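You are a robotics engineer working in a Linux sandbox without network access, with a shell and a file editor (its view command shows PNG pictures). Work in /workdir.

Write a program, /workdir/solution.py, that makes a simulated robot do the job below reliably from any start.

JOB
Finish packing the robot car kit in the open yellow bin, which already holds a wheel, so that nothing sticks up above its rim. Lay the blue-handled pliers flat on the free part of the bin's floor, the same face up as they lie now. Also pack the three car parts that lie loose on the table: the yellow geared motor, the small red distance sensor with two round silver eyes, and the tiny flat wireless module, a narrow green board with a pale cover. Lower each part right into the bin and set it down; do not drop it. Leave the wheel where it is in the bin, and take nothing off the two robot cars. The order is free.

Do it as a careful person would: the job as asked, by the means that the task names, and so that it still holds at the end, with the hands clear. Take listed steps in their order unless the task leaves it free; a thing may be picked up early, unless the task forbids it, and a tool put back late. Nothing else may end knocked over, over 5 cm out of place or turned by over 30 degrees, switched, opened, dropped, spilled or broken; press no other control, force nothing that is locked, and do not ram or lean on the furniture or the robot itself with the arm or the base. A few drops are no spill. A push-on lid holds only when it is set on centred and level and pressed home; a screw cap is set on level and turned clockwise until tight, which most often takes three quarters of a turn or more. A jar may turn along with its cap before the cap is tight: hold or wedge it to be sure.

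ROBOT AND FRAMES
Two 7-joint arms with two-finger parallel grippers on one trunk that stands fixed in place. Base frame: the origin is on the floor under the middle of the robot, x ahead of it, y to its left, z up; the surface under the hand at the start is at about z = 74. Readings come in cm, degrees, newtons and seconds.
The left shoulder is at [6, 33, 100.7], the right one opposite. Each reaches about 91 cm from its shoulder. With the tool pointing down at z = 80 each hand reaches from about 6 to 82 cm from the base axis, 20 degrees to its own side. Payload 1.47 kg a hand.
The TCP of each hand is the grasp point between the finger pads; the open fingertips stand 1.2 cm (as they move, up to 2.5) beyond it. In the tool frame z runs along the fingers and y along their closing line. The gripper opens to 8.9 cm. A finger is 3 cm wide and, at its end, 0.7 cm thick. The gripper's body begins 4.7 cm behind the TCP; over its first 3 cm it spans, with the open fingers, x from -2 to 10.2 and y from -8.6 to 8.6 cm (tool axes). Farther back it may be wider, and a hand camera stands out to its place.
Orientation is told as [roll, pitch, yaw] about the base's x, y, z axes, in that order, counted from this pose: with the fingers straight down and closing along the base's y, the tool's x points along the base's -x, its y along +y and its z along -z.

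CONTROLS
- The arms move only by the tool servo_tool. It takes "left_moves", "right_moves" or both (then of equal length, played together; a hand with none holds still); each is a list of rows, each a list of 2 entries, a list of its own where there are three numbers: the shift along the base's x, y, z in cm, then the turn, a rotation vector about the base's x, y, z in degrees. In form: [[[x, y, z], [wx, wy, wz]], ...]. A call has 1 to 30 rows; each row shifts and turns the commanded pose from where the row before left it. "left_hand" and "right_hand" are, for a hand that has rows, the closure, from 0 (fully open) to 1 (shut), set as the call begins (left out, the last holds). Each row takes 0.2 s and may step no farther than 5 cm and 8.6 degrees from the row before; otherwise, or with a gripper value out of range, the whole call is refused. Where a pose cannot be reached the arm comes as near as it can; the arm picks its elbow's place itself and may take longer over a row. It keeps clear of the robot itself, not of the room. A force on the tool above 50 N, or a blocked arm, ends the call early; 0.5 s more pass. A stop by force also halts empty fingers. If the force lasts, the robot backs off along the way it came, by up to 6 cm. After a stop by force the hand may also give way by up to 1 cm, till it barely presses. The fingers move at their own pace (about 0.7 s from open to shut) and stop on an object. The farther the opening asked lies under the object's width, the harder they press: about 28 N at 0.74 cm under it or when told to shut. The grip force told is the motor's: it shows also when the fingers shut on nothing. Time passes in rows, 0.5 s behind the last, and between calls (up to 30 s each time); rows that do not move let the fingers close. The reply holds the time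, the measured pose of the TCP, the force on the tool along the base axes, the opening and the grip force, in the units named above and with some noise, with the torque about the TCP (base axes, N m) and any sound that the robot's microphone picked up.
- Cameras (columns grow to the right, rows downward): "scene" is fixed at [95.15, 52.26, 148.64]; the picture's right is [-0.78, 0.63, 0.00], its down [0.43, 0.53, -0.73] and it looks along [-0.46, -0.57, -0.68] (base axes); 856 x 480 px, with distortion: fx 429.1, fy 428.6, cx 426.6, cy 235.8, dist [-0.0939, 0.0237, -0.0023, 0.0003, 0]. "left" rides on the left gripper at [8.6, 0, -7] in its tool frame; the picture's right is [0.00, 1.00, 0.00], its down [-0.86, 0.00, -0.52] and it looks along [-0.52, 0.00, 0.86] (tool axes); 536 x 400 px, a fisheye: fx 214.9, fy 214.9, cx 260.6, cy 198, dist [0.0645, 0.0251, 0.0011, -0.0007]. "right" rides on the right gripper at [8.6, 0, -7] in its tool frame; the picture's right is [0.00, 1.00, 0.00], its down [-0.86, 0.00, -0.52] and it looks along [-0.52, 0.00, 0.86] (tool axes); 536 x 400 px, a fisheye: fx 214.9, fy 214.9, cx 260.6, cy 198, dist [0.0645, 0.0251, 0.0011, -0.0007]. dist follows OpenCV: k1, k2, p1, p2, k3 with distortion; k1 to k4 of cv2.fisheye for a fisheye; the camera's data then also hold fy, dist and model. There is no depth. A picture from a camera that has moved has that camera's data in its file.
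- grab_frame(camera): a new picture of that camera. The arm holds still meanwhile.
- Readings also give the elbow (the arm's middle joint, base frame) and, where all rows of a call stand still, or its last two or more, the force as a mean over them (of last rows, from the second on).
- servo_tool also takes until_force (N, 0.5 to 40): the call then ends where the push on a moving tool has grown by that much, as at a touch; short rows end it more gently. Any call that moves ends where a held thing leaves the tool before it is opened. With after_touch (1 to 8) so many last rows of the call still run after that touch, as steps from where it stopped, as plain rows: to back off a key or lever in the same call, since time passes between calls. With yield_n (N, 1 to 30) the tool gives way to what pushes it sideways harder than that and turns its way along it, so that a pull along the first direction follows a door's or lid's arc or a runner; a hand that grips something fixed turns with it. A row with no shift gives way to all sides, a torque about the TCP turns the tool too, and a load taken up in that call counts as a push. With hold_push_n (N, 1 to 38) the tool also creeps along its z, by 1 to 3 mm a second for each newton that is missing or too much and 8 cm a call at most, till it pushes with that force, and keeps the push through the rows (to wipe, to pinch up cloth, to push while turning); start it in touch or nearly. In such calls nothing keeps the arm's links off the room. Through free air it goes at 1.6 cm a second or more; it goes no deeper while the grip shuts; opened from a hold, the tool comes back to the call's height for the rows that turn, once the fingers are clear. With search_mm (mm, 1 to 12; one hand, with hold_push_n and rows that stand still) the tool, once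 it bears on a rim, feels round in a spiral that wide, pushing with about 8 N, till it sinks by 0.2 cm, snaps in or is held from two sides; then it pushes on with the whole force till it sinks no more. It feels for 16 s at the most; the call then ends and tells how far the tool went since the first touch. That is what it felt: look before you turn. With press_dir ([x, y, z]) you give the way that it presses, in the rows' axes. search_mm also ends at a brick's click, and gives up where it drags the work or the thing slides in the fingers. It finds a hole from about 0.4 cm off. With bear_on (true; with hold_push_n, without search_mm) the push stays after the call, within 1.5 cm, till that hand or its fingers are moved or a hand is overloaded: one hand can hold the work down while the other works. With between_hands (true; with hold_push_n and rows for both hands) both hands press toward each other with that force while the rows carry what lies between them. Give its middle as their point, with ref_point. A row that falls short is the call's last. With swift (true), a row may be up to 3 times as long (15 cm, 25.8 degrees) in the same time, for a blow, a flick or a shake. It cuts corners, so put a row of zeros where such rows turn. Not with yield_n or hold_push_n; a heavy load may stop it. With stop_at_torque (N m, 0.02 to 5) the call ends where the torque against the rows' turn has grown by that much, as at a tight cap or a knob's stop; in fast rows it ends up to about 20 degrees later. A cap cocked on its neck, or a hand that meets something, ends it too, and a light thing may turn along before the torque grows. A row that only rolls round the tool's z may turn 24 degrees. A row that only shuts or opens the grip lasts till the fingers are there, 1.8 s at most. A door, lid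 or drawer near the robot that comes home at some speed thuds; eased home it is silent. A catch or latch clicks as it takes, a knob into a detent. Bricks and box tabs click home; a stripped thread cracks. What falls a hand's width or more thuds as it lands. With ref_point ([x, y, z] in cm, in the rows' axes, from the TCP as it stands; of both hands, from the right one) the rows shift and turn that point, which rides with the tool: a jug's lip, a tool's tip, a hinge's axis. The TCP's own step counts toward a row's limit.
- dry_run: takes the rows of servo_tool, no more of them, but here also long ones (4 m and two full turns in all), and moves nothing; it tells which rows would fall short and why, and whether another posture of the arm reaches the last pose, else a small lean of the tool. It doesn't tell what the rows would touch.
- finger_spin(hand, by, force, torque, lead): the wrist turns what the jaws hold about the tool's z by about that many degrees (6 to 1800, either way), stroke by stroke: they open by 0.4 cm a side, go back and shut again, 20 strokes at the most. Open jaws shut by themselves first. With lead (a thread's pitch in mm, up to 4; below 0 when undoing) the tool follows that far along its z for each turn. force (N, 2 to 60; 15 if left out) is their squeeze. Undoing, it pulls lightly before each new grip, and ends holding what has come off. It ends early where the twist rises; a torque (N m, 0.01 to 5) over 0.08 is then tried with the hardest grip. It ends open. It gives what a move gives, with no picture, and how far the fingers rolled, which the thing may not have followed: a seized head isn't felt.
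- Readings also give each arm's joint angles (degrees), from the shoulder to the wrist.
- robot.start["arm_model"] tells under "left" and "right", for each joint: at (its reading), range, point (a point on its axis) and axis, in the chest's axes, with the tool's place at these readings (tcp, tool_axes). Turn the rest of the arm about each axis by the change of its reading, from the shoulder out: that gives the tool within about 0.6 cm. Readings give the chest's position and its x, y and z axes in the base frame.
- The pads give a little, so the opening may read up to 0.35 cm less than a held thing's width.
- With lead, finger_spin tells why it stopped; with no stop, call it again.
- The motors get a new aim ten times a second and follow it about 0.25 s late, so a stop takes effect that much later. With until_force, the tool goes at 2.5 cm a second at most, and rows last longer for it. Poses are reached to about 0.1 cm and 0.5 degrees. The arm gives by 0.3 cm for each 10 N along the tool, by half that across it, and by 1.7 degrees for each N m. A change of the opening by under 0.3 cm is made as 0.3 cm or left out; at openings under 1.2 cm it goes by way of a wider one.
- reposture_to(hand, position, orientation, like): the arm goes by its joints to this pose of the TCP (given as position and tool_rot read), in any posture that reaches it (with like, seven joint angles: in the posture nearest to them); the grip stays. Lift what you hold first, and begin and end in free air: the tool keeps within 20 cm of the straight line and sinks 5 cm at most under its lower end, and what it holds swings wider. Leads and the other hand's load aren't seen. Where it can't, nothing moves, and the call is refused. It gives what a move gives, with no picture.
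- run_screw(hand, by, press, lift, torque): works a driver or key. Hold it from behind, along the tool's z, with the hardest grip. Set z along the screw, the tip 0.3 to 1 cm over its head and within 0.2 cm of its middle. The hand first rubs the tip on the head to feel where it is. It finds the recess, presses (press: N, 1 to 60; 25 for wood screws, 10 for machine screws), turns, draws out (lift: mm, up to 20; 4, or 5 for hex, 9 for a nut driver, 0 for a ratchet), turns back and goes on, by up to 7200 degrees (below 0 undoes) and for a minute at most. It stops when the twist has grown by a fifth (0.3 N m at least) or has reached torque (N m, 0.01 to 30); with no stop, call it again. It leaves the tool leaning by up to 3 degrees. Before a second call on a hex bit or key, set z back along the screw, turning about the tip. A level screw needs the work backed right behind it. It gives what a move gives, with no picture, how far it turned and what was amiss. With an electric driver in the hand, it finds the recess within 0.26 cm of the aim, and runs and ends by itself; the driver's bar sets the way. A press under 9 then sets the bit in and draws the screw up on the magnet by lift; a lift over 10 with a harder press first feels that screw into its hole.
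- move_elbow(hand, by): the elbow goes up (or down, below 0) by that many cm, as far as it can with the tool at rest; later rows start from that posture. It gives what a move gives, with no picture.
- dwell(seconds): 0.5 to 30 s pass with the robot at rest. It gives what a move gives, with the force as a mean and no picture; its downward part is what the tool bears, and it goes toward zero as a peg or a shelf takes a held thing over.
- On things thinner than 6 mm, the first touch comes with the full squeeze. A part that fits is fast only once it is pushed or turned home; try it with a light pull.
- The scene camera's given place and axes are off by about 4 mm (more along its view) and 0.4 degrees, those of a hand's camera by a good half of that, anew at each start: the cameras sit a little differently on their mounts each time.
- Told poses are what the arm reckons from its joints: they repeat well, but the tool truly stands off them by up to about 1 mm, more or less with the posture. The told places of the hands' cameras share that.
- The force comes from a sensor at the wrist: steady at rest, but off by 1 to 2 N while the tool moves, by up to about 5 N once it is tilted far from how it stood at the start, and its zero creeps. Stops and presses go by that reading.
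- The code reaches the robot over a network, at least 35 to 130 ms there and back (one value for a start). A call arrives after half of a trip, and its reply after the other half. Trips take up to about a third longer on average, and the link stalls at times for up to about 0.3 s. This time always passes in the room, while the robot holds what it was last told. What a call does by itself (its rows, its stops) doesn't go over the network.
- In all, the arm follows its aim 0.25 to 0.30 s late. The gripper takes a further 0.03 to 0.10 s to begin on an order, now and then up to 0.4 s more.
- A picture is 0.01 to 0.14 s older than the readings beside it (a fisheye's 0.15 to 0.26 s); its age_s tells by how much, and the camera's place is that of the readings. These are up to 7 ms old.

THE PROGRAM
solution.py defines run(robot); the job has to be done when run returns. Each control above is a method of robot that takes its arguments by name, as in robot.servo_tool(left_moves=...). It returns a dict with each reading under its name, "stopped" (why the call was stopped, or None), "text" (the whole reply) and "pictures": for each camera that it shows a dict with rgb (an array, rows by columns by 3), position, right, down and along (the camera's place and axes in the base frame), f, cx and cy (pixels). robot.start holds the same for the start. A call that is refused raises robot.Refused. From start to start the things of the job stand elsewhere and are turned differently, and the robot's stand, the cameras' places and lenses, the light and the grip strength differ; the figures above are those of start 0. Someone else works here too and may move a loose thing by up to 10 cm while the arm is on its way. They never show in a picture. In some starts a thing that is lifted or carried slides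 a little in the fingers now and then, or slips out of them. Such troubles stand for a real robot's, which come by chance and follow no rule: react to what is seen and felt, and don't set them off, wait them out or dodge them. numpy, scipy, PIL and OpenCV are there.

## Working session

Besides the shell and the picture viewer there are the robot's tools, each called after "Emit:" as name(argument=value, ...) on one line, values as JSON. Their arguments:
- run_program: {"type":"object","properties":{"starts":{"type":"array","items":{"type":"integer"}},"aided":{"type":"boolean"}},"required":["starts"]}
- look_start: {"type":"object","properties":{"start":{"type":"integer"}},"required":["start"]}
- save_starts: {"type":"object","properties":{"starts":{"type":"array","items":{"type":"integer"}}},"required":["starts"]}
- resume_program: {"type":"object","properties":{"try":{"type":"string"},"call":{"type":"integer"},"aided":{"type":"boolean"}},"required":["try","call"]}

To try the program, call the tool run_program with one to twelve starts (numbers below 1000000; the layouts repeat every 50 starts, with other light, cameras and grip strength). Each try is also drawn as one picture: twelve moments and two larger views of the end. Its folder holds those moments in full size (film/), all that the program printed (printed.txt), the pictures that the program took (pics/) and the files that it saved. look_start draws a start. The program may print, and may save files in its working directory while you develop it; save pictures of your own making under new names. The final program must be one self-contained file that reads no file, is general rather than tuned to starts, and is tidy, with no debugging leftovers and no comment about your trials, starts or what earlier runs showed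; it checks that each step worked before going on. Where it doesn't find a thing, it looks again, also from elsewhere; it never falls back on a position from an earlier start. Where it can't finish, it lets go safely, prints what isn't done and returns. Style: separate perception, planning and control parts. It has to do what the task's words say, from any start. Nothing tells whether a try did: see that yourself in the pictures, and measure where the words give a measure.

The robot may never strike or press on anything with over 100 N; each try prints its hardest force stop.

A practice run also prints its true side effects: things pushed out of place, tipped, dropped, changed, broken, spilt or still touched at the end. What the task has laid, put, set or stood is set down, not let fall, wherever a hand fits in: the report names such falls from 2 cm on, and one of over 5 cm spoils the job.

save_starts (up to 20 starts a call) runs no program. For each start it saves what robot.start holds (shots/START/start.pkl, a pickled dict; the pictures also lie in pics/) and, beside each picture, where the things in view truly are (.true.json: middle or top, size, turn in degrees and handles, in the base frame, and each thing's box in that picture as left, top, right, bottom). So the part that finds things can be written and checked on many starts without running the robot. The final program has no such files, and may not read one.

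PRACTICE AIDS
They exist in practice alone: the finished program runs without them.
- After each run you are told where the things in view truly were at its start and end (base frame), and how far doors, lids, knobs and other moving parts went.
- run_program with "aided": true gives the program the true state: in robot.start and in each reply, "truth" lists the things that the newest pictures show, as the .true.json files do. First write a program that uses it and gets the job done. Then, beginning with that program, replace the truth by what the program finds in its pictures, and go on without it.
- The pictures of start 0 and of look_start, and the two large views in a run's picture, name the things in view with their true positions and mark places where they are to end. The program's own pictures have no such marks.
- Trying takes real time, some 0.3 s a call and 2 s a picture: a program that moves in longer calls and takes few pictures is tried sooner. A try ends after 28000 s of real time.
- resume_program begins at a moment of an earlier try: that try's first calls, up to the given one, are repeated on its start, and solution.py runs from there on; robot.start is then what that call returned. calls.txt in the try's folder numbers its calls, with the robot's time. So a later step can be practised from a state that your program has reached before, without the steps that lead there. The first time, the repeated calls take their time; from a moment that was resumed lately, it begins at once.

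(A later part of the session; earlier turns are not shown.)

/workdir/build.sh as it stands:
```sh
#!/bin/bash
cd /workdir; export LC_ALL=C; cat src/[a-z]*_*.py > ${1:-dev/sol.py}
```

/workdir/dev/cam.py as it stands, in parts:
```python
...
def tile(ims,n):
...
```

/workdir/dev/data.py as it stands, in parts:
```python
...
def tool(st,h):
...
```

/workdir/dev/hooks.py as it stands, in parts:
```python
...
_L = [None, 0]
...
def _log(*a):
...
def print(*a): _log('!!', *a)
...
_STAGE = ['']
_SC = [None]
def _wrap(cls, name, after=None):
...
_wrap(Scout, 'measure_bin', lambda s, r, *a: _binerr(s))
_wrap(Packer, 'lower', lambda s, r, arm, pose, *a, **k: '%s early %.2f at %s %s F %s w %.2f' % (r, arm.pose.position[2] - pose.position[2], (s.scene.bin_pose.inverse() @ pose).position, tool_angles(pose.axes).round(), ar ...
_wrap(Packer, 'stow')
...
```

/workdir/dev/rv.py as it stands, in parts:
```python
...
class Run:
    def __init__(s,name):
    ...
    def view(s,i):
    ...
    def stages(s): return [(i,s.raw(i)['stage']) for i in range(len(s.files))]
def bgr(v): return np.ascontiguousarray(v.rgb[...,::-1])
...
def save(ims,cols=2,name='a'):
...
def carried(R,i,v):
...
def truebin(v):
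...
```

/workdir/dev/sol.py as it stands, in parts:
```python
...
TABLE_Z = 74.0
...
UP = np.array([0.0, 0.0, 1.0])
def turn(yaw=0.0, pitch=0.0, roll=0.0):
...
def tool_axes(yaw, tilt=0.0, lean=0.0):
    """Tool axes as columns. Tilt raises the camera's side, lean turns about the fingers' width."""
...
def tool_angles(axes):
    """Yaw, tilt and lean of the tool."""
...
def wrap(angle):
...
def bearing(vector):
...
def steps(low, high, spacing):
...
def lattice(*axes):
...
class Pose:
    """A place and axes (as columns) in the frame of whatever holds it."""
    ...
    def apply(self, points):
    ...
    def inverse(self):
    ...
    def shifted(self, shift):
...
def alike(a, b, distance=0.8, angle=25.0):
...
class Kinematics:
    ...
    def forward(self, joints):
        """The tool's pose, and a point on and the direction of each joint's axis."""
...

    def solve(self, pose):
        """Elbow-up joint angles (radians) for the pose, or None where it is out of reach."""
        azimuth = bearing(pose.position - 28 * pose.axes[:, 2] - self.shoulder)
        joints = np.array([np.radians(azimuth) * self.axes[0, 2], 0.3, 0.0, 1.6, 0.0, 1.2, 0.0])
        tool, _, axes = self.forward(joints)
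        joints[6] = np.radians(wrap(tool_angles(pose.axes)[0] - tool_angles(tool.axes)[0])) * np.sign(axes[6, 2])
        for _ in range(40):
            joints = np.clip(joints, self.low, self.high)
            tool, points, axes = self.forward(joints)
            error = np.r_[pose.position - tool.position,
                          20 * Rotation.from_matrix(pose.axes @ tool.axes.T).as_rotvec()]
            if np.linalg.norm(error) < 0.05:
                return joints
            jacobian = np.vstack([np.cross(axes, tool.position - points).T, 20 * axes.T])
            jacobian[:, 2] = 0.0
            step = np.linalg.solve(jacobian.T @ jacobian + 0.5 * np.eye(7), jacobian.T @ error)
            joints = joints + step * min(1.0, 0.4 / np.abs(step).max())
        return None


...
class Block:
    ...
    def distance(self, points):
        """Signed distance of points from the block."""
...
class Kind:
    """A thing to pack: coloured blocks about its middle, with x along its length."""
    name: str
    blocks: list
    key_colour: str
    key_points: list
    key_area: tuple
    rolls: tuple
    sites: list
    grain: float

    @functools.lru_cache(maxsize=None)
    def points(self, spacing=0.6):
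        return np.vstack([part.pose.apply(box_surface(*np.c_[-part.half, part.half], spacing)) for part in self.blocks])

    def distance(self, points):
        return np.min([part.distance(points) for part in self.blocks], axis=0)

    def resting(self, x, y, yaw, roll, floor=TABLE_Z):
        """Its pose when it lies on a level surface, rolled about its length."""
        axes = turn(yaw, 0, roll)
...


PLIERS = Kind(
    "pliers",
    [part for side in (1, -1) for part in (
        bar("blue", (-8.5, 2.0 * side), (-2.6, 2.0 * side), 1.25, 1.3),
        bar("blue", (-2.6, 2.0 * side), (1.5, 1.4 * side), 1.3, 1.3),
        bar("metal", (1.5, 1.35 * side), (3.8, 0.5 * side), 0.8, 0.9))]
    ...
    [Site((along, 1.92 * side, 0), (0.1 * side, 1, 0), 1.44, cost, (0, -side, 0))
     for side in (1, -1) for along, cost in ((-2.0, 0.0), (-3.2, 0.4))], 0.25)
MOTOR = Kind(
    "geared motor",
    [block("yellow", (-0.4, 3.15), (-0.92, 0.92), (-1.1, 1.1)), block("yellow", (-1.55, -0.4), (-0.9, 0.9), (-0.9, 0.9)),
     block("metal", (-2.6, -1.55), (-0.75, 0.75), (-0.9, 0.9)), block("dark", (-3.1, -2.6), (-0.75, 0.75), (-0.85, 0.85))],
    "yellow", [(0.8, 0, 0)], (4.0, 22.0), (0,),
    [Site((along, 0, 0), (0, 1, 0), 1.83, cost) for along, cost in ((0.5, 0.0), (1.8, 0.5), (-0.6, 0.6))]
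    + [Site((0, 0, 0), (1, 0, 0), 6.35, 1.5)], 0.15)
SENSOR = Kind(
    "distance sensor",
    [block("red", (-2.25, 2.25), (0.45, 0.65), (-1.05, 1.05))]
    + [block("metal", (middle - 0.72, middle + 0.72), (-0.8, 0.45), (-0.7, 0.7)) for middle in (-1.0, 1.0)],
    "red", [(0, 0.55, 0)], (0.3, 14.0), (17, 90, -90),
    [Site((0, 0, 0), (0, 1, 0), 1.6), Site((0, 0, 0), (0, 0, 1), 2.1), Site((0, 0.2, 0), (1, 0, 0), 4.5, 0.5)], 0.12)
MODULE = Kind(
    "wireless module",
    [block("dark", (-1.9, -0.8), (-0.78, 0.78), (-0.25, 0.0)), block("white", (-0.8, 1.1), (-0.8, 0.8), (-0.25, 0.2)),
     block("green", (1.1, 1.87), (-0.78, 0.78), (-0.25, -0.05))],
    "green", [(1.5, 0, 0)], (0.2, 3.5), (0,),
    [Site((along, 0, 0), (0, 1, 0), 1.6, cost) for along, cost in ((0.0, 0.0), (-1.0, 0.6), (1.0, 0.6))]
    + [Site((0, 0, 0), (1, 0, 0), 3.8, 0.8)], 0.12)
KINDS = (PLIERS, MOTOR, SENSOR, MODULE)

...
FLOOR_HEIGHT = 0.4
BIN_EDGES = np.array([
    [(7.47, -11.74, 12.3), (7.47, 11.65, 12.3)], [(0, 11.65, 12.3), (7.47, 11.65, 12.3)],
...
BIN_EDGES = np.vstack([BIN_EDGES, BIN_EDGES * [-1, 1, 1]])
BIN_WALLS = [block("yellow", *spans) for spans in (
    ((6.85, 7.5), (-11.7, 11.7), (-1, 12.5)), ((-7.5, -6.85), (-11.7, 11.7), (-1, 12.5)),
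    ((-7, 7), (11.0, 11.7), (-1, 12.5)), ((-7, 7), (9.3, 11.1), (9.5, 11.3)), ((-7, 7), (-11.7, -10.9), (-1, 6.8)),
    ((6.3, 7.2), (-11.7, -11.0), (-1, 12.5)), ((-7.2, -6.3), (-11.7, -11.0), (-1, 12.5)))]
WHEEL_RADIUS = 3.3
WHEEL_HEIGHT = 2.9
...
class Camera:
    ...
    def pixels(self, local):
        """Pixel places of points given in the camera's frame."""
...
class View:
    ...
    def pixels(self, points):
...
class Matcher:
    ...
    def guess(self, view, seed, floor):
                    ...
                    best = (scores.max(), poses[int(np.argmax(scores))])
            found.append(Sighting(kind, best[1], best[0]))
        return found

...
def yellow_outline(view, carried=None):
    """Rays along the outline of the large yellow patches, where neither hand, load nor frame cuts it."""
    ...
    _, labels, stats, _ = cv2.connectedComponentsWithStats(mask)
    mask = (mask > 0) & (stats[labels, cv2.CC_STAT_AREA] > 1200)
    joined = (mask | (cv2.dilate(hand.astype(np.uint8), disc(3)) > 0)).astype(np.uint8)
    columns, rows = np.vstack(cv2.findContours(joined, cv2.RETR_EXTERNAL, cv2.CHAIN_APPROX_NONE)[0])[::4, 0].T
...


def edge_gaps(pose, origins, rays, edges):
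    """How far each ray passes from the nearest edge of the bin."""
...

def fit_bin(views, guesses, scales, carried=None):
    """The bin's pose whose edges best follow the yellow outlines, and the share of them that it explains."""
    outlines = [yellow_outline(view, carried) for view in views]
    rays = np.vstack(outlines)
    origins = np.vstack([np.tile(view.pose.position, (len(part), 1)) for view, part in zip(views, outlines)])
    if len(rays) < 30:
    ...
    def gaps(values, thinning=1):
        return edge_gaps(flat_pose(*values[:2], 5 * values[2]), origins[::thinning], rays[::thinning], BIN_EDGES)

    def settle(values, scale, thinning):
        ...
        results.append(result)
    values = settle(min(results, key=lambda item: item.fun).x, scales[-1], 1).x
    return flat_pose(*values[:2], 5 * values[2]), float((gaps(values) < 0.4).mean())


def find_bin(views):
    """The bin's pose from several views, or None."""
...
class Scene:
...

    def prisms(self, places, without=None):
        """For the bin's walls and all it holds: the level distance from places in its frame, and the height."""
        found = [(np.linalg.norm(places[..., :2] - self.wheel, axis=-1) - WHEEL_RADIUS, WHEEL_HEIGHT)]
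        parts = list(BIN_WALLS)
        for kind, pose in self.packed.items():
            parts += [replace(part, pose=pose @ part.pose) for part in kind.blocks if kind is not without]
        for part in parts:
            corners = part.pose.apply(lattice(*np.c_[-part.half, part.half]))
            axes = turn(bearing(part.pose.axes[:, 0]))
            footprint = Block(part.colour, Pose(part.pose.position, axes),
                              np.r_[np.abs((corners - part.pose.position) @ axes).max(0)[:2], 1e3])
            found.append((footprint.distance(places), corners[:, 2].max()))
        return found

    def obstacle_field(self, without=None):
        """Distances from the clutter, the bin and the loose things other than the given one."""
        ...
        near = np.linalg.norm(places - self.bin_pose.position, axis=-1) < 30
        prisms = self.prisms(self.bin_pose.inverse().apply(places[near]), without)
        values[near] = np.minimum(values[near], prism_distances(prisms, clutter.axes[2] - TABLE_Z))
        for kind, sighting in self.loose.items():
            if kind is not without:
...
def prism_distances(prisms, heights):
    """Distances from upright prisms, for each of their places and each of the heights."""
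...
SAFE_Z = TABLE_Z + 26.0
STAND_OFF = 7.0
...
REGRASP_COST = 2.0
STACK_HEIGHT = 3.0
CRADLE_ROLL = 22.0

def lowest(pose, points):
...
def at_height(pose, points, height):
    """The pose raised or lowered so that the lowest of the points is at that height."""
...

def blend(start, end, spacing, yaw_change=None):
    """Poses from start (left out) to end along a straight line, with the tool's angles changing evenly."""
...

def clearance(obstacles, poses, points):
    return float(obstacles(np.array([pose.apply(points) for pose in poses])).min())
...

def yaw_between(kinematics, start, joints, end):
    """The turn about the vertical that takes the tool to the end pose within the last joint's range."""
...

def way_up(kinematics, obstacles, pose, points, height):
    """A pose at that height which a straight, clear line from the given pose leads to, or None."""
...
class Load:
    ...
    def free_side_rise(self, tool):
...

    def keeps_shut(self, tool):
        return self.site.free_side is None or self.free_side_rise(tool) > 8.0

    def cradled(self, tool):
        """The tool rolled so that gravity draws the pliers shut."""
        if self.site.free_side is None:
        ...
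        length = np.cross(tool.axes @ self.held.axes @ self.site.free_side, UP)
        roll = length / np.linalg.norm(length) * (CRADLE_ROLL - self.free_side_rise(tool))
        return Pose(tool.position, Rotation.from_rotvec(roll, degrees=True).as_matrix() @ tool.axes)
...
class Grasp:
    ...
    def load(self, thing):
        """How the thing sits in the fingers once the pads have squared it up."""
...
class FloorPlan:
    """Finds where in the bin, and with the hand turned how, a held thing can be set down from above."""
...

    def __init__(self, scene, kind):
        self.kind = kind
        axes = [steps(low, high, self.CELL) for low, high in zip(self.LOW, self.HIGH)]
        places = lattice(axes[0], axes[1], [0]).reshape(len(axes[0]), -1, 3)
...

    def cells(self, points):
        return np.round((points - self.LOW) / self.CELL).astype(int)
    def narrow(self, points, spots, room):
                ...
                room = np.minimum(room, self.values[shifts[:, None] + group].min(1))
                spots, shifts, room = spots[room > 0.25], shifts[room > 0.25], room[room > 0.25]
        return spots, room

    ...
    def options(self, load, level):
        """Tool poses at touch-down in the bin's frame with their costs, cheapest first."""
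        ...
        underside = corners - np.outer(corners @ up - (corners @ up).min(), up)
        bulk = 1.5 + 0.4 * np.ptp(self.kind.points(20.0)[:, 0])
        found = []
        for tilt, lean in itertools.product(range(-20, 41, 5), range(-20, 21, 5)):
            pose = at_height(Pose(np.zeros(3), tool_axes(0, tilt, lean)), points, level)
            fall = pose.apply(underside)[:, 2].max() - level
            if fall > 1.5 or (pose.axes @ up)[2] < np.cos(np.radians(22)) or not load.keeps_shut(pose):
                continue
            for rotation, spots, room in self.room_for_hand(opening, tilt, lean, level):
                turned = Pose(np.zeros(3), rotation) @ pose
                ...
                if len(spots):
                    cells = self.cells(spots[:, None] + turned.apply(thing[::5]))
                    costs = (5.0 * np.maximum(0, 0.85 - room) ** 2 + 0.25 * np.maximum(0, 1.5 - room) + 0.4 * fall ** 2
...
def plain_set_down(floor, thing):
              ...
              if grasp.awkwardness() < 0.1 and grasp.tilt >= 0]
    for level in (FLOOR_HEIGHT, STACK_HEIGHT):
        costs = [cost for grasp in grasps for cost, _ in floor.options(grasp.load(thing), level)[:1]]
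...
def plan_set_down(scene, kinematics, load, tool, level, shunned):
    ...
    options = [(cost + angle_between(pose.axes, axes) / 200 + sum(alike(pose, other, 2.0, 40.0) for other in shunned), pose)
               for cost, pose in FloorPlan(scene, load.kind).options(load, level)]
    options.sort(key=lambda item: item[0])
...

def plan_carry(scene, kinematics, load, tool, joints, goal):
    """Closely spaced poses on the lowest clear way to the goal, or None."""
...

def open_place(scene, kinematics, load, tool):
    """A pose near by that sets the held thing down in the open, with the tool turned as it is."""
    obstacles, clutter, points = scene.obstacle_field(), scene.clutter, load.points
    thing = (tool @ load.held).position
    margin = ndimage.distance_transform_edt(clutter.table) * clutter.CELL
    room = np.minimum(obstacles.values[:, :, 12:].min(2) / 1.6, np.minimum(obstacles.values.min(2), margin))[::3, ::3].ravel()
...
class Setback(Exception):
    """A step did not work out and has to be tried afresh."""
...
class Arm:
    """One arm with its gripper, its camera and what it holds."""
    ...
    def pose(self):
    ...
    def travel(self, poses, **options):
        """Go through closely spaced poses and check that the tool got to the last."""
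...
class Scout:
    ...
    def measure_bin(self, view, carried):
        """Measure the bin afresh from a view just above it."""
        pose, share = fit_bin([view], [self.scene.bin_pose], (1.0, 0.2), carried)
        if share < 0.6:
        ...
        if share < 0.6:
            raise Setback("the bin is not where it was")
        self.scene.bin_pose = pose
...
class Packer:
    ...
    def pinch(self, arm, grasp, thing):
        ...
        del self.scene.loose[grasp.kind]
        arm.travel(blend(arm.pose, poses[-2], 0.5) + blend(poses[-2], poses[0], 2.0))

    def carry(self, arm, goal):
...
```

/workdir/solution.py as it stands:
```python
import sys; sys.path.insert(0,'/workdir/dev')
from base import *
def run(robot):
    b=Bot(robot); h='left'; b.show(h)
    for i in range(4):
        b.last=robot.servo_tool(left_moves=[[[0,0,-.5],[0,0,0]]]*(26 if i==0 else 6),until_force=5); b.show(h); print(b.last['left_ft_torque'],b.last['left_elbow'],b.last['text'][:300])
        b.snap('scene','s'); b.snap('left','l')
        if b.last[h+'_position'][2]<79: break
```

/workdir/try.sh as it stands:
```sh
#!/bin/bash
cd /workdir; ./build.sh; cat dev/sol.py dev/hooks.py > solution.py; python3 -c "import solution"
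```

View /workdir/pics/a.png

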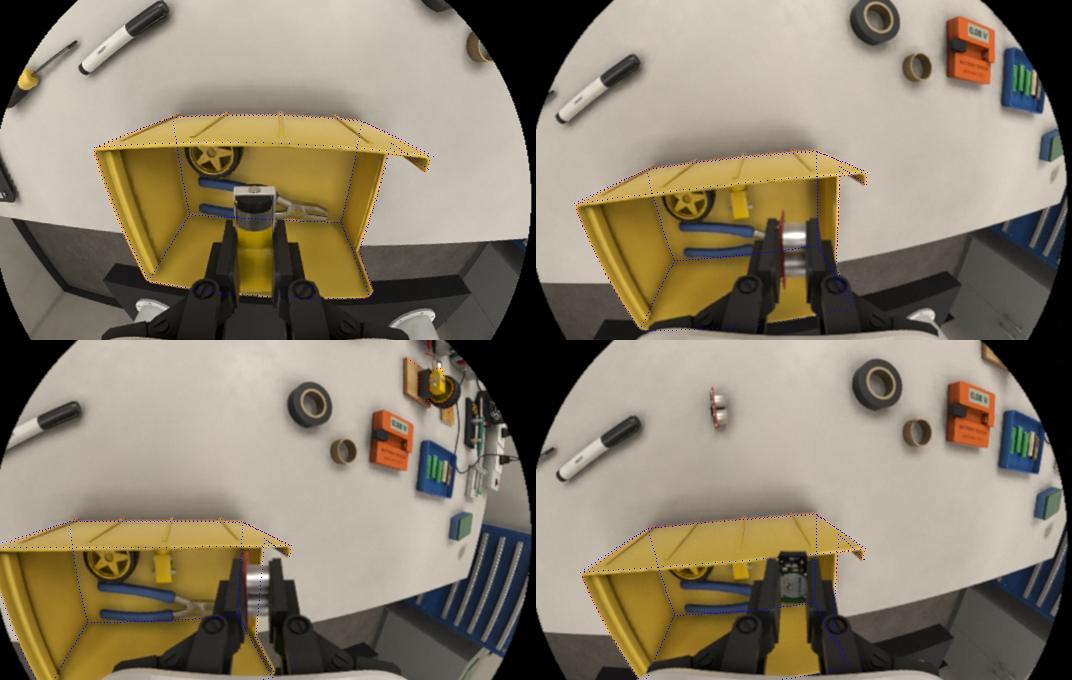

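```bash
cd /workdir && cat > dev/ed.py <<'EOF'
def sub(f,a,b):
    if '/' not in f: 
        import glob; f=glob.glob('/workdir/src/%s_*'%f)[0]
    s=open(f).read(); assert s.count(a)==1,(f,a[:60],s.count(a)); open(f,'w').write(s.replace(a,b))
def between(f,a,b,new):
    """replace from a (inclusive) up to b (exclusive)"""
    if '/' not in f: 
        import glob; f=glob.glob('/workdir/src/%s_*'%f)[0]
    s=open(f).read(); assert s.count(a)==1,(f,a[:60],s.count(a)); i=s.index(a); j=len(s) if b is None else s.index(b,i+1)
    open(f,'w').write(s[:i]+new+s[j:])
EOF
python3 - <<'EOF'
import sys; sys.path.insert(0,'dev')
from ed import *
between('bb','BIN_EDGES = np.array([','BIN_WALLS','''BIN_FACES = {"side": (1, 0, 0, 7.8), "back": (0, 1, 0, 12.2), "front": (0, -1, 0, 12.2), "top": (0, 0, 1, 0), "foot": (0, 0, -1, 0)}
HALF_OUTLINE = [
    ((7.47, -11.74, 12.3), (7.47, 11.65, 12.3), "side", "top"), ((0, 11.65, 12.3), (7.47, 11.65, 12.3), "back", "top"),
    ((7.11, -11.01, 0), (7.11, 11.14, 0), "side", "foot"), ((0, 11.14, 0), (7.11, 11.14, 0), "back", "foot"),
    ((0, -11.01, 0), (7.11, -11.01, 0), "front", "foot"), ((7.11, 11.14, 0), (7.47, 11.65, 12.3), "side", "back"),
    ((7.11, -11.01, 0), (7.47, -11.74, 12.3), "side", "front"), ((0, -11.75, 6.36), (6.5, -11.75, 6.36), "front", "top"),
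    ((6.5, -11.75, 6.36), (6.5, -11.74, 12.3), "front", "top")]
BIN_EDGES = np.array([np.multiply(edge[:2], [side, 1, 1]) for side in (1, -1) for edge in HALF_OUTLINE])
BIN_EDGE_FACES = np.array([[np.multiply(BIN_FACES[face], [side, 1, 1, 1]) for face in edge[2:]]
                           for side in (1, -1) for edge in HALF_OUTLINE])
''')
between('e','def edge_gaps','def fit_bin','''def edge_gaps(pose, origins, rays):
    """How far each ray passes from the nearest of those edges that form the bin's silhouette."""
    origins, rays = pose.inverse().apply(origins), (rays @ pose.axes)[:, None]
    facing = np.einsum("efk,nk->nef", BIN_EDGE_FACES[..., :3], origins) - BIN_EDGE_FACES[..., 3]
    silhouette = (facing.prod(-1) < 0) | (np.abs(facing).min(-1) < 1.0)
    starts, runs = origins[:, None] - BIN_EDGES[:, 0], BIN_EDGES[:, 1] - BIN_EDGES[:, 0]
    starts = starts - (starts * rays).sum(-1, keepdims=True) * rays
    runs = runs - (runs * rays).sum(-1, keepdims=True) * rays
    share = np.clip((starts * runs).sum(-1) / ((runs * runs).sum(-1) + 1e-9), 0, 1)
    return np.where(silhouette, np.linalg.norm(starts - share[..., None] * runs, axis=-1), 100.0).min(1)


''')
sub('e','rays[::thinning], BIN_EDGES)','rays[::thinning])')
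EOF
./build.sh; python3 dev/t_bin.py 2>&1 | tail -15 | cut -c1-100; cat > dev/t_bin2.py <<'EOF'
import sys; sys.path.insert(0,'dev')
from rv import *
rng=np.random.default_rng(0); E=[]
for r in sys.argv[1:]:
  for d in sorted(glob.glob('runs/%s*'%r)):
    R=Run(d.split('/')[1])
    for i,st in R.stages():
        if st!='stow': continue
        v=R.view(i); c=carried(R,i,v); B=truebin(v)
        for k in range(2):
            b,sh=fit_bin([v],[B.shifted([*rng.uniform(-1.5,1.5,2),0])],(1,.2),c)
            e=np.r_[(b.position-B.position)[:2],wrap(bearing(b.axes[:,0])-bearing(B.axes[:,0])),sh]; E.append(e)
            if np.abs(e[:2]).max()>.3 or sh<.8: print(d,i,e,tool_angles(v.tool.axes).round(),len(yellow_outline(v,c)))
E=np.array(E); print(len(E),E.mean(0),E.std(0))
EOF
python3 dev/t_bin2.py 014
```

```text
 0  0.01 -0.07   0.3 1.9s | -0.06 -0.16  -0.1 0.98 |  0.01 -0.05   0.0 0.99 |  0.23 -0.06   0.0 0.99
 1  0.04  0.05  -0.3 1.6s
 2  0.01 -0.06  -0.1 1.6s
 3  0.09  0.04   0.0 2.2s |  0.15 -0.19   0.0 1.00 |  0.02  0.00  -0.1 1.00 |  0.01  0.01   0.1 1.00
 4  0.20  0.02   0.6 2.5s |  0.14  0.01   0.0 1.00 |  0.15  0.15  -0.2 0.99 |  0.09 -0.02  -0.3 0.99
 6  0.21 -0.02  -0.0 2.1s |  0.03 -0.01   0.0 1.00 | -0.05 -0.00  -0.2 1.00 |  0.11 -0.01  -0.3 0.99
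 7 -0.02  0.02   0.0 1.6s
 8  0.07 -0.13   0.6 2.4s | -0.08 -0.02  -0.2 1.00 |  0.04 -0.06   0.1 0.99 |  0.22  0.20  -0.2 0.99
12  0.17 -0.00   0.3 2.6s |  0.03  0.02  -0.1 1.00 | -0.08  0.17  -0.2 0.99 |  0.04 -0.02  -0.5 1.00
13  0.16 -0.07   0.0 1.8s | -0.07 -0.03   0.1 1.00 | -0.03  0.04  -0.1 0.99 |  0.09 -0.03  -0.4 1.00
14 -0.06  0.04   0.1 2.0s | -0.11 -0.02  -0.2 1.00 | -0.13  0.08  -0.1 1.00 | -0.05  0.12   0.0 0.99
15 -0.01 -0.13   0.2 1.6s
16  0.16 -0.02   0.3 2.2s |  0.10 -0.04  -0.1 1.00 |  0.17  0.00  -0.0 0.88 |  0.14  0.11  -0.1 1.00
17  0.05 -0.03   0.1 1.7s |  0.00 -0.03  -0.0 1.00 | -0.05  0.05  -0.2 0.99 |  0.08  0.01  -0.2 0.98
18 -0.01  0.04  -0.0 1.6s | -0.06 -0.03   0.1 1.00 | -0.14  0.07  -0.1 1.00 | -0.06 -0.01  -0.4 1.00
runs/014_start3 27 [0.09 0.02 0.54 0.58] [-170.   15.   20.] 125
runs/014_start3 27 [0.09 0.01 0.54 0.58] [-170.   15.   20.] 125
runs/014_start3 32 [0.04 0.16 0.63 0.58] [-170.   15.   20.] 125
runs/014_start3 32 [0.04 0.16 0.64 0.58] [-170.   15.   20.] 125
runs/014_start8 29 [ 1.48 -0.19  5.84  0.67] [180.  10.  15.] 113
runs/014_start8 29 [ 1.46 -0.19  6.12  0.66] [180.  10.  15.] 113
runs/014_start9 21 [ 1.27 -0.    3.37  0.74] [-170.   10.   15.] 124
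90 [ 0.07 -0.    0.39  0.96] [0.26 0.08 0.98 0.1 ]
```

```bash
cd /workdir && python3 - <<'EOF'
import sys; sys.path.insert(0,'dev')
from rv import *
ims=[]
for r,i in (('014_start3',27),('014_start8',29),('014_start9',21),('014_start4',13)):
    R=Run(r); v=R.view(i); c=carried(R,i,v); B=truebin(v)
    im=bgr(v); r=yellow_outline(v,c); g=edge_gaps(B,np.tile(v.pose.position,(len(r),1)),r)
    for p,k in zip(v.pixels(v.pose.position+10*r),g): cv2.circle(im,tuple(p.round().astype(int)),1,(0,0,255) if k>.4 else (0,160,0),-1)
    ims.append(im[:340])
save(ims)
EOF
```

```text
(no output)
```

View /workdir/pics/a.png

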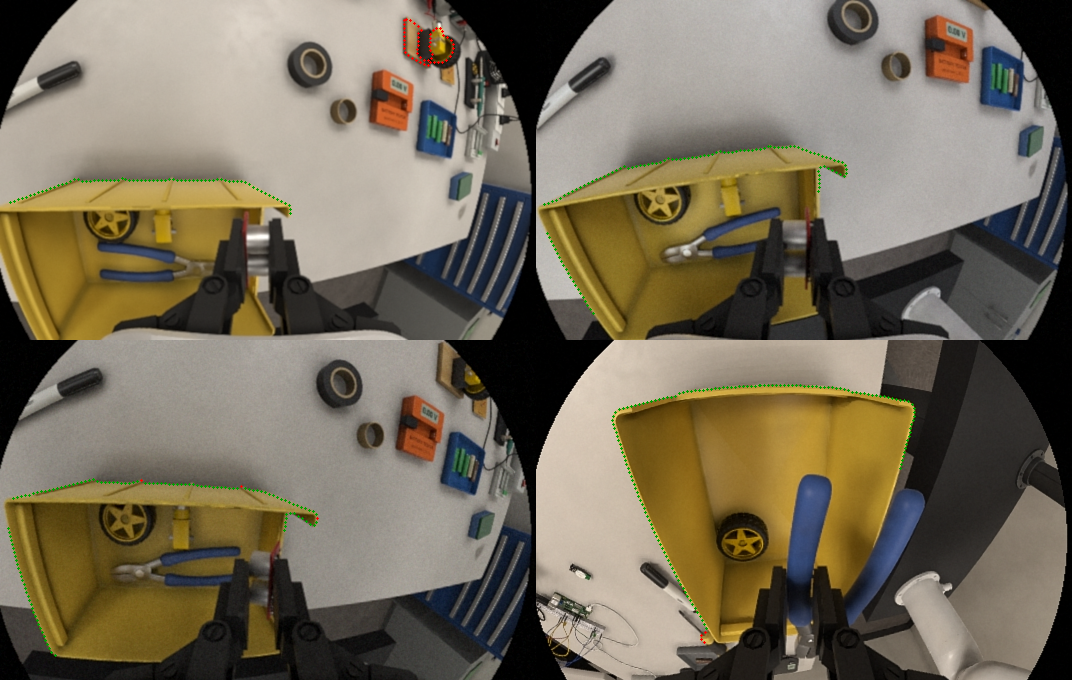

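```bash
cd /workdir && python3 - <<'EOF'
import sys; sys.path.insert(0,'dev')
from ed import *
sub('e','''    mask = (mask > 0) & (stats[labels, cv2.CC_STAT_AREA] > 1200)
''','''    areas = stats[labels, cv2.CC_STAT_AREA] * mask
    mask = areas > max(1200, 0.15 * areas.max())
''')
sub('e','''def find_bin(views):''','''def refit_bin(view, pose, carried):
    """The pose of a bin that may have been moved, from one view close above it, or None."""
    for spread, scales in ((1.5, (0.6, 0.2)), (7.0, (3.0, 1.0, 0.2))):
        guesses = [pose.shifted(shift) for shift in lattice([0, -spread, spread], [0, -spread, spread], [0])]
        found, share = fit_bin([view], guesses, scales, carried)
        if share > 0.75:
            return found
    return None


def find_bin(views):''')
between('h','        pose, share = fit_bin([view], [self.scene.bin_pose], (1.0, 0.2), carried)','            raise Setback("the bin is not where','''        pose = refit_bin(view, self.scene.bin_pose, carried)
        if pose is None:
''')
sub('/workdir/dev/t_bin2.py',"b,sh=fit_bin([v],[B.shifted([*rng.uniform(-1.5,1.5,2),0])],(1,.2),c)","b=refit_bin(v,B.shifted([*rng.uniform(-1.5,1.5,2)*(1+4*k),0]),c); sh=1\n            if b is None: print(d,i,k,'None'); continue")

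# ---- kinematics: tracking
between('b','    def solve(self, pose):','        for _ in range(40):','''    def tracks(self, joints, poses):
        """Whether the arm can go through the poses without a jump of its joints or a straight wrist."""
        for pose in poses:
            last, joints = joints, self.solve(pose, joints)
            if joints is None or np.abs(joints - last).max() > 0.7 or joints[5] < 0.1:
                return False
        return True

    def elbow_up(self, pose):
        """Rough joint angles for a pose, with the elbow up."""
        azimuth = bearing(pose.position - 28 * pose.axes[:, 2] - self.shoulder)
        joints = np.array([np.radians(azimuth) * self.axes[0, 2], 0.3, 0.0, 1.6, 0.0, 1.2, 0.0])
        tool, _, axes = self.forward(joints)
        joints[6] = np.radians(wrap(tool_angles(pose.axes)[0] - tool_angles(tool.axes)[0])) * np.sign(axes[6, 2])
        return joints

    def solve(self, pose, near=None):
        """Joint angles (radians) for the pose, elbow up or near the given ones; None where it is out of reach."""
        joints = self.elbow_up(pose) if near is None else near
''')
# ---- blend with explicit way round
between('g','def blend(','def clearance','''def blend(start, end, spacing, extra_yaw=0.0):
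    """Poses from start (left out) to end along a straight line, with the tool's angles changing evenly."""
    first = tool_angles(start.axes)
    change = wrap(tool_angles(end.axes) - first) + [extra_yaw, 0, 0]
    count = int(np.ceil(max(np.linalg.norm(end.position - start.position) / spacing, np.abs(change).sum() / 8.0, 1)))
    return [Pose(start.position + share * (end.position - start.position), tool_axes(*(first + share * change)))
            for share in np.arange(1, count + 1) / count]


def through(poses, spacing=3.0):
    return [pose for start, end in zip(poses, poses[1:]) if not alike(start, end, 0.05, 0.3) for pose in blend(start, end, spacing)]


''')
between('g','def yaw_between','def way_up','')
between('g','def plan_carry','def open_place','''def lift_off(obstacles, load, tool):
    """Where to lift a load first: straight up or, where there is more room that way, back along the fingers."""
    ends = [tool.shifted(5.0 * (1 - share) * UP - share * STAND_OFF * tool.axes[:, 2]) for share in (0.0, 0.5, 1.0)]
    return max(ends, key=lambda end: min(clearance(obstacles, blend(tool, end, 1.0)[1:], load.points), 2.0))


def crossings(load, start, end):
    """Ways between two poses at one height: direct, or turning the upright tool at the end or at the start."""
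    def upright(place, pose):
        tool = load.cradled(Pose(place.position, tool_axes(tool_angles(pose.axes)[0])))
        return at_height(tool, load.points, lowest(place, load.points))

    legs = [(load.cradled(start), load.cradled(end)), (start, load.cradled(end)),
            (upright(end, start), upright(end, end)), (upright(start, start), upright(start, end))]
    for first, last in legs:
        short = wrap(tool_angles(last.axes)[0] - tool_angles(first.axes)[0])
        for extra_yaw in (0.0, -360.0 * np.sign(short)):
            yield through([start, first]) + blend(first, last, 3.0, extra_yaw) + through([last, end])


def plan_carry(scene, kinematics, load, tool, joints, goal):
    """Closely spaced poses on the lowest clear way to the goal, or None."""
    obstacles, points = scene.obstacle_field(), load.points
    least = max(lowest(goal, points), min(lowest(tool, points), SAFE_Z))
    for height in steps(least, max(least, SAFE_Z), 3.0):
        start, end = (way_up(kinematics, obstacles, pose, points, height) for pose in (tool, goal))
        if start is None or end is None:
            continue
        for crossing in crossings(load, start, end):
            poses = through([tool, start]) + crossing + through([end, goal])
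            if clearance(obstacles, crossing, points) > 1.5 and kinematics.tracks(joints, poses):
                return poses
    return None


''')
sub('h','''        arm.travel(blend(arm.pose, poses[-2], 0.5) + blend(poses[-2], poses[0], 2.0))
''','''        clear = arm.pose.shifted(UP * 0.4)
        arm.travel([clear] + blend(clear, lift_off(self.scene.obstacle_field(), arm.load, clear), 1.5))
''')
# ---- slots
sub('bb','''    sites: list
    grain: float
''','''    sites: list
    grain: float
    slot: tuple
''')
sub('bb','((-2.0, 0.0), (-3.2, 0.4))], 0.25)','((-2.0, 0.0), (-3.2, 0.4))], 0.25, (-4.5, 0.0))')
sub('bb','6.35, 1.5)], 0.15)','6.35, 1.5)], 0.15, (3.3, -0.3))')
sub('bb','4.5, 0.5)], 0.12)','4.5, 0.5)], 0.12, (3.8, -4.2))')
sub('bb','3.8, 0.8)], 0.12)','3.8, 0.8)], 0.12, (3.8, -8.2))')
sub('bb','KINDS = (PLIERS, MOTOR, SENSOR, MODULE)','KINDS = (PLIERS, MOTOR, MODULE, SENSOR)')
sub('bb','''    """A thing to pack: coloured blocks about its middle, with x along its length."""''','''    """A thing to pack: coloured blocks about its middle, with x along its length.

    Its slot is the place in the bin that leaves room for the others, with x counted toward the wheel's side.
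    """''')
between('g','    def __init__(self, scene, kind):\n        self.kind = kind\n        axes','    def cells','''    def __init__(self, scene, kind, slack=0.0):
        self.kind, self.slack = kind, slack
        axes = [steps(low, high, self.CELL) for low, high in zip(self.LOW, self.HIGH)]
        places = lattice(axes[0], axes[1], [0]).reshape(len(axes[0]), -1, 3)
        walls, contents = scene.prisms(places, kind)
        values = np.minimum(prism_distances(walls, axes[2]), 1.6 * prism_distances(contents, axes[2]))
        self.values, self.strides = values.ravel(), np.array(values.strides) // values.itemsize
        self.slot = np.multiply(kind.slot, [np.sign(scene.wheel[0] + 0.01), 1])
        still_to_come = any(other is not kind and other not in scene.packed for other in KINDS)
        self.pull = np.array([1.2, 0.05] if kind is PLIERS else [0.3, 0.5]) * still_to_come
        self.shuffle = np.random.default_rng(0).permutation
        self.hand_spots = {}
        self.spots = lattice(steps(-6, 6, 0.25), steps(-10, 9, 0.25), [0])

''')
sub('g','''                spots, shifts, room = spots[room > 0.25], shifts[room > 0.25], room[room > 0.25]
''','''                clear = room > 0.3 - 0.2 * self.slack
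                spots, shifts, room = spots[clear], shifts[clear], room[clear]
''')
sub('g','''        bulk = 1.5 + 0.4 * np.ptp(self.kind.points(20.0)[:, 0])
''','')
sub('g','range(-20, 21, 5)):','range(-25, 26, 5)):')
between('g','            if fall > 1.5 or','            for rotation, spots','''            if fall > 1.5 + 0.3 * self.slack or (pose.axes @ up)[2] < np.cos(np.radians(22 + 4 * self.slack)):
                continue
            if load.site.free_side and load.free_side_rise(pose) < 8.0 - 2.0 * self.slack:
                continue
''')
between('g','                    cells = self.cells(spots[:, None]','                    found.append','''                    astray = np.abs((spots + turned.apply(load.held.position))[:, :2] - self.slot) @ self.pull
                    costs = 5.0 * np.maximum(0, 0.85 - room) ** 2 + 0.25 * np.maximum(0, 1.5 - room) + 0.4 * fall ** 2 + astray
''')
between('g','    def keeps_shut','    def cradled','')
sub('g','''    def cradled(self, tool):
        """The tool rolled so that gravity draws the pliers shut."""''','''    def cradled(self, tool, rise=CRADLE_ROLL):
        """The tool rolled so that gravity draws the pliers shut."""''')
sub('g','(CRADLE_ROLL - self.free_side_rise(tool))','(rise - self.free_side_rise(tool))')
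sub('g','FloorPlan(scene, load.kind).options(load, level)]','FloorPlan(scene, load.kind, 1.0).options(load, level)]')
sub('g','for level in (FLOOR_HEIGHT, STACK_HEIGHT):','for level in LEVELS:')
sub('g','STACK_HEIGHT = 3.0\n','LEVELS = (FLOOR_HEIGHT, 1.1, 2.2, 3.1)\n')
sub('g','''    obstacles, clutter, points = scene.obstacle_field(), scene.clutter, load.points
''','''    obstacles, clutter, points = scene.obstacle_field(), scene.clutter, load.points
    tool = load.cradled(tool, 10.0)
''')
between('f','    def prisms(self','    def obstacle_field','''    def prisms(self, places, without=None):
        """For the bin's walls and for all it holds: the level distance from places in its frame, and the height."""
        def prism(part):
            corners = part.pose.apply(lattice(*np.c_[-part.half, part.half]))
            axes = turn(bearing(part.pose.axes[:, 0]))
            half = np.abs((corners - part.pose.position) @ axes).max(0)
            return Block(part.colour, Pose(part.pose.position, axes), np.r_[half[:2], 1e3]).distance(places), corners[:, 2].max()

        contents = [(np.linalg.norm(places[..., :2] - self.wheel, axis=-1) - WHEEL_RADIUS, WHEEL_HEIGHT)]
        for kind, pose in self.packed.items():
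            contents += [prism(replace(part, pose=pose @ part.pose)) for part in kind.blocks if kind is not without]
        return [prism(wall) for wall in BIN_WALLS], contents

''')
sub('f','''        prisms = self.prisms(self.bin_pose.inverse().apply(places[near]), without)
        values[near] = np.minimum(values[near], prism_distances(prisms, clutter.axes[2] - TABLE_Z))
''','''        walls, contents = self.prisms(self.bin_pose.inverse().apply(places[near]), without)
        values[near] = np.minimum(values[near], prism_distances(walls + contents, clutter.axes[2] - TABLE_Z))
''')
s=open('dev/hooks.py').read()
s+='''
import gzip as _gz
_init = Setback.__init__
def _sinit(self, *a):
    _init(self, *a)
    if _SC[0] is not None:
        s = _SC[0]; P = lambda p: (p.position, p.axes)
        arms = _TEAM[0].arms
        d = dict(bin=P(s.bin_pose), wheel=s.wheel, solid=np.packbits(s.clutter.solid), table=s.clutter.table, loose={k.name: P(v.pose) for k, v in s.loose.items()},
                 packed={k.name: P(v) for k, v in s.packed.items()}, readings={k: v for k, v in _L[0].readings.items() if k != 'pictures'},
                 start={k: v for k, v in _L[0].robot.start.items() if k != 'pictures'},
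                 loads={n: (a.load.kind.name, a.load.kind.sites.index(a.load.site), P(a.load.held), a.load.width, a.load.up) for n, a in arms.items() if a.load})
        _pk.dump(d, _gz.open('scene%03d.gz' % _L[1], 'wb'))
    _log('  setback', str(self)[:60], 'in', _STAGE[-1])
Setback.__init__ = _sinit
_TEAM = [None]
_wrap(Team, '__init__', lambda s, *a: _TEAM.__setitem__(0, s))
'''
s=s.replace("'%s early %.2f at %s %s F %s w %.2f' % (r, arm.pose.position[2] - pose.position[2],","'%s early %.2f at %s %s F %s w %.2f' % (r, _Z[0] - pose.position[2],")
s+='''
_Z = [0]
_servo = Arm.servo
def _sv(self, rows, **o):
    r = _servo(self, rows, **o)
    if 'until_force' in o: _Z[0] = self.pose.position[2]
    return r
Arm.servo = _sv
'''
open('dev/hooks.py','w').write(s)
EOF
./try.sh; python3 dev/t_bin2.py 014; cat dev/t_plan.py
```

```text
runs/014_start3 27 [ 0.15 -0.8   0.28  1.  ] [-170.   15.   20.] 73
runs/014_start3 32 [ 0.11 -0.69  0.35  1.  ] [-170.   15.   20.] 73
runs/014_start3 32 [ 0.1  -0.68  0.35  1.  ] [-170.   15.   20.] 73
90 [ 0.02 -0.02  0.21  1.  ] [0.06 0.15 0.38 0.  ]
import sys; sys.path.insert(0,'dev')
from data import *
np.set_printoptions(precision=1,suppress=True,linewidth=150)
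def desc(p,k):
    if p is None: return k.name+' NONE'
    g=p.grasp
    return '%s %s site %s flip %d skew %d tilt %d lean %d play %.1f cost %.2f -> %s'%(k.name[:6],p.hand[0],np.array(g.site.point[:2]+(g.site.width,)),g.flip,g.skew,g.tilt,g.lean,g.play,p.cost,'FETCH' if p.target is None else (p.target.position[:2],tool_angles(p.target.axes)))
def floorplot(sc,z=14):
    im=np.full((25*z,16*z,3),255,'u1'); P=lattice(np.arange(12.5,-12.5,-1/z),np.arange(-8,8,1/z),[0])[:,[1,0,2]]
    d=np.min([a for a,h in sc.prisms(P)],0).reshape(25*z,-1); im[:,:d.shape[1]][d[:,:16*z]<0]=(90,90,90); return im
if __name__=='__main__':
  out=[]
  for s in [int(a) for a in sys.argv[1:]]:
    V=views(s); T=truth(s); B=flat_pose(*T['parts bin']['centre'][:2],0); st=start(s)
    arms={h:Kinematics(st,h) for h in('left','right')}
    sc=Scene(B,find_wheel([v for v in V if v.tag in('survey','start')],B)); sc.loose={k:Sighting(k,truepose(T[k.name]),1) for k in KINDS}
    for v in V: sc.clutter.carve(v,sc.loose.values(),B)
    print(s,sc.wheel)
    for k in KINDS:
        t=time.time(); p=plan_pick(sc,sc.loose[k],arms,'left'); print('  ',desc(p,k),'%.0fs'%(time.time()-t))
        if p and p.target is not None: sc.packed[k]=p.target@p.grasp.held(sc.loose[k].pose)
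        del sc.loose[k]
    out.append(floorplot(sc))
  cv2.imwrite('pics/a.png',tile(out,7))
```

```bash
cd /workdir && python3 - <<'EOF'
import sys; sys.path.insert(0,'dev')
from ed import *
sub('e','''    values = settle(min(results, key=lambda item: item.fun).x, scales[-1], 1).x
''','''    best = min(results, key=lambda item: item.fun + 0.1 * (item is not results[0]))
    values = settle(best.x, scales[-1], 1).x
''')
sub('e','''and the share of them that it explains."""''','''and the share of them that it explains.

    Among fits that are about as good, the one from the first guess is taken.
    """''')
sub('/workdir/dev/t_plan.py','for a,h in sc.prisms(P)]','for a,h in sum(sc.prisms(P),[])]')
sub('/workdir/dev/t_plan.py','p.grasp.held(sc.loose[k].pose)','p.grasp.load(sc.loose[k].pose).held')
sub('/workdir/dev/t_plan.py',"cost %.2f -> %s'%(","cost %.2f L%.1f -> %s'%(")
sub('/workdir/dev/t_plan.py',"p.cost,'FETCH'","p.cost,p.level,'FETCH'")
EOF
./try.sh; (python3 dev/t_plan.py 0 3 4 6 8 12 13 2>&1 | sed 's/array//g' | cut -c1-135)
```

```text
0 [3.5 5.5]
   pliers l site [-2.  -1.9  1.4] flip -1 skew 0 tilt 10 lean 0 play 0.6 cost 2.84 L0.4 -> (([-0.5, -1.5]), ([110.,  10.,  10.])) 5s
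   geared r site [0.5 0.  1.8] flip 1 skew 0 tilt 20 lean 0 play 1.0 cost 1.43 L0.4 -> (([ 3. , -0.8]), ([140.,  25.,  -5.])) 6s
   wirele l site [0.  0.  1.6] flip -1 skew 0 tilt 0 lean 0 play 1.0 cost 1.98 L0.4 -> (([ 3.5, -6.5]), ([180.,  10.,  15.])) 7s
   distan r site [0.  0.  1.6] flip 1 skew 0 tilt 0 lean 20 play 1.0 cost 2.71 L1.1 -> (([ 3., -5.]), ([170.,  15.,  15.])) 8s
3 [3.5 5.5]
   pliers l site [-2.  -1.9  1.4] flip -1 skew 0 tilt 0 lean 0 play 0.6 cost 2.71 L0.4 -> (([-0.8, -1.5]), ([110.,  -0.,  10.])) 5s
   geared r site [0.5 0.  1.8] flip -1 skew 0 tilt 0 lean 0 play 1.0 cost 1.46 L0.4 -> (([ 2.8, -0.5]), ([180.,   0.,  -5.])) 6s
   wirele l site [0.  0.  1.6] flip -1 skew 0 tilt 0 lean 0 play 1.0 cost 1.50 L0.4 -> (([ 3.5, -7.2]), ([180.,   5.,  20.])) 7s
   distan l site [0.  0.  1.6] flip -1 skew 0 tilt -30 lean 0 play 1.0 cost 3.23 L0.4 -> FETCH 4s
4 [3.5 5.5]
   pliers r site [-2.  -1.9  1.4] flip 1 skew 0 tilt 20 lean 0 play 0.6 cost 2.69 L0.4 -> (([-1.2, -2. ]), ([-80.,  20., -10.])) 4s
   geared r site [0.5 0.  1.8] flip -1 skew 0 tilt 10 lean 0 play 1.0 cost 0.67 L0.4 -> (([ 2.2, -0.5]), ([180.,  10.,  -5.])) 7s
   wirele l site [0.  0.  1.6] flip 1 skew 0 tilt 0 lean 0 play 1.0 cost 1.48 L0.4 -> (([ 3.2, -7. ]), ([180.,   5.,  20.])) 6s
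   distan r site [0.  0.  1.6] flip -1 skew 0 tilt 10 lean 10 play 1.0 cost 0.99 L0.4 -> (([ 3.2, -4. ]), ([180.,  10.,   5.])) 8s
6 [3.5 5.5]
   pliers l site [-2.  -1.9  1.4] flip -1 skew 0 tilt -10 lean 0 play 0.6 cost 2.60 L0.4 -> (([-1., -2.]), ([100., -10.,  10.])) 4s
   geared r site [0.5 0.  1.8] flip -1 skew 0 tilt 0 lean 0 play 1.0 cost 0.68 L0.4 -> (([ 2.5, -0.5]), ([180.,   0.,  -5.])) 6s
   wirele l site [0.  0.  3.8] flip 1 skew 0 tilt 50 lean 0 play 1.0 cost 6.67 L0.4 -> (([ 2.8, -6.2]), ([150.,  30.,  10.])) 4s
   distan l site [0.  0.  1.6] flip 1 skew 0 tilt 0 lean 0 play 1.0 cost 1.06 L1.1 -> (([ 2.5, -3.8]), ([180.,   5.,  20.])) 9s
8 [3.2 5.2]
   pliers l site [-2.  -1.9  1.4] flip -1 skew 0 tilt 20 lean 10 play 0.6 cost 4.13 L0.4 -> (([-1.2, -1.2]), ([110.,  20.,  20.])) 3s
   geared l site [0.5 0.  1.8] flip -1 skew 0 tilt 0 lean 0 play 1.0 cost 1.20 L0.4 -> (([ 2.5, -0.8]), ([180.,   0.,  -5.])) 7s
   wirele l site [0.  0.  1.6] flip 1 skew 0 tilt 10 lean 0 play 1.0 cost 1.27 L0.4 -> (([ 3.8, -6.8]), ([-170.,   10.,   20.])) 7s
   distan l site [0.  0.  1.6] flip -1 skew 0 tilt 10 lean 0 play 1.0 cost 0.63 L0.4 -> (([ 2.8, -4.2]), ([180.,  10.,   5.])) 8s
12 [3.5 5.8]
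   pliers l site [-2.  -1.9  1.4] flip 1 skew 0 tilt 20 lean 0 play 0.6 cost 2.37 L0.4 -> (([-1.2, -2. ]), ([-80.,  20., -10.])) 4s
   geared r site [0.5 0.  1.8] flip 1 skew 0 tilt 10 lean 0 play 1.0 cost 0.62 L0.4 -> (([ 3.2, -0.5]), ([180.,  10.,  -5.])) 6s
   wirele l site [1.  0.  1.6] flip -1 skew 0 tilt 58 lean 0 play 1.0 cost 7.06 L0.4 -> FETCH 3s
   distan l site [0.  0.  1.6] flip 1 skew 0 tilt 20 lean 0 play 1.0 cost 0.97 L0.4 -> (([ 3.5, -4. ]), ([180.,  15.,   5.])) 7s
13 [3.5 5.5]
   pliers l site [-2.   1.9  1.4] flip 1 skew 0 tilt 0 lean 0 play 0.6 cost 2.87 L0.4 -> (([-1. ,  1.5]), ([80.,  0., 10.])) 4s
   geared l site [0.5 0.  1.8] flip -1 skew 0 tilt 0 lean 0 play 1.0 cost 0.79 L0.4 -> (([ 2.5, -0.5]), ([180.,   0.,  -5.])) 9s
   wirele l site [0.  0.  1.6] flip -1 skew 0 tilt -30 lean 0 play 1.0 cost 2.97 L0.4 -> (([ 0.8, -7. ]), ([-120.,  -20.,   20.])) 5s
   distan l site [0.  0.2 4.5] flip 1 skew 0 tilt 10 lean 0 play 1.0 cost 1.96 L0.4 -> (([ 4. , -5.2]), ([180.,  10.,  10.])) 7s
```

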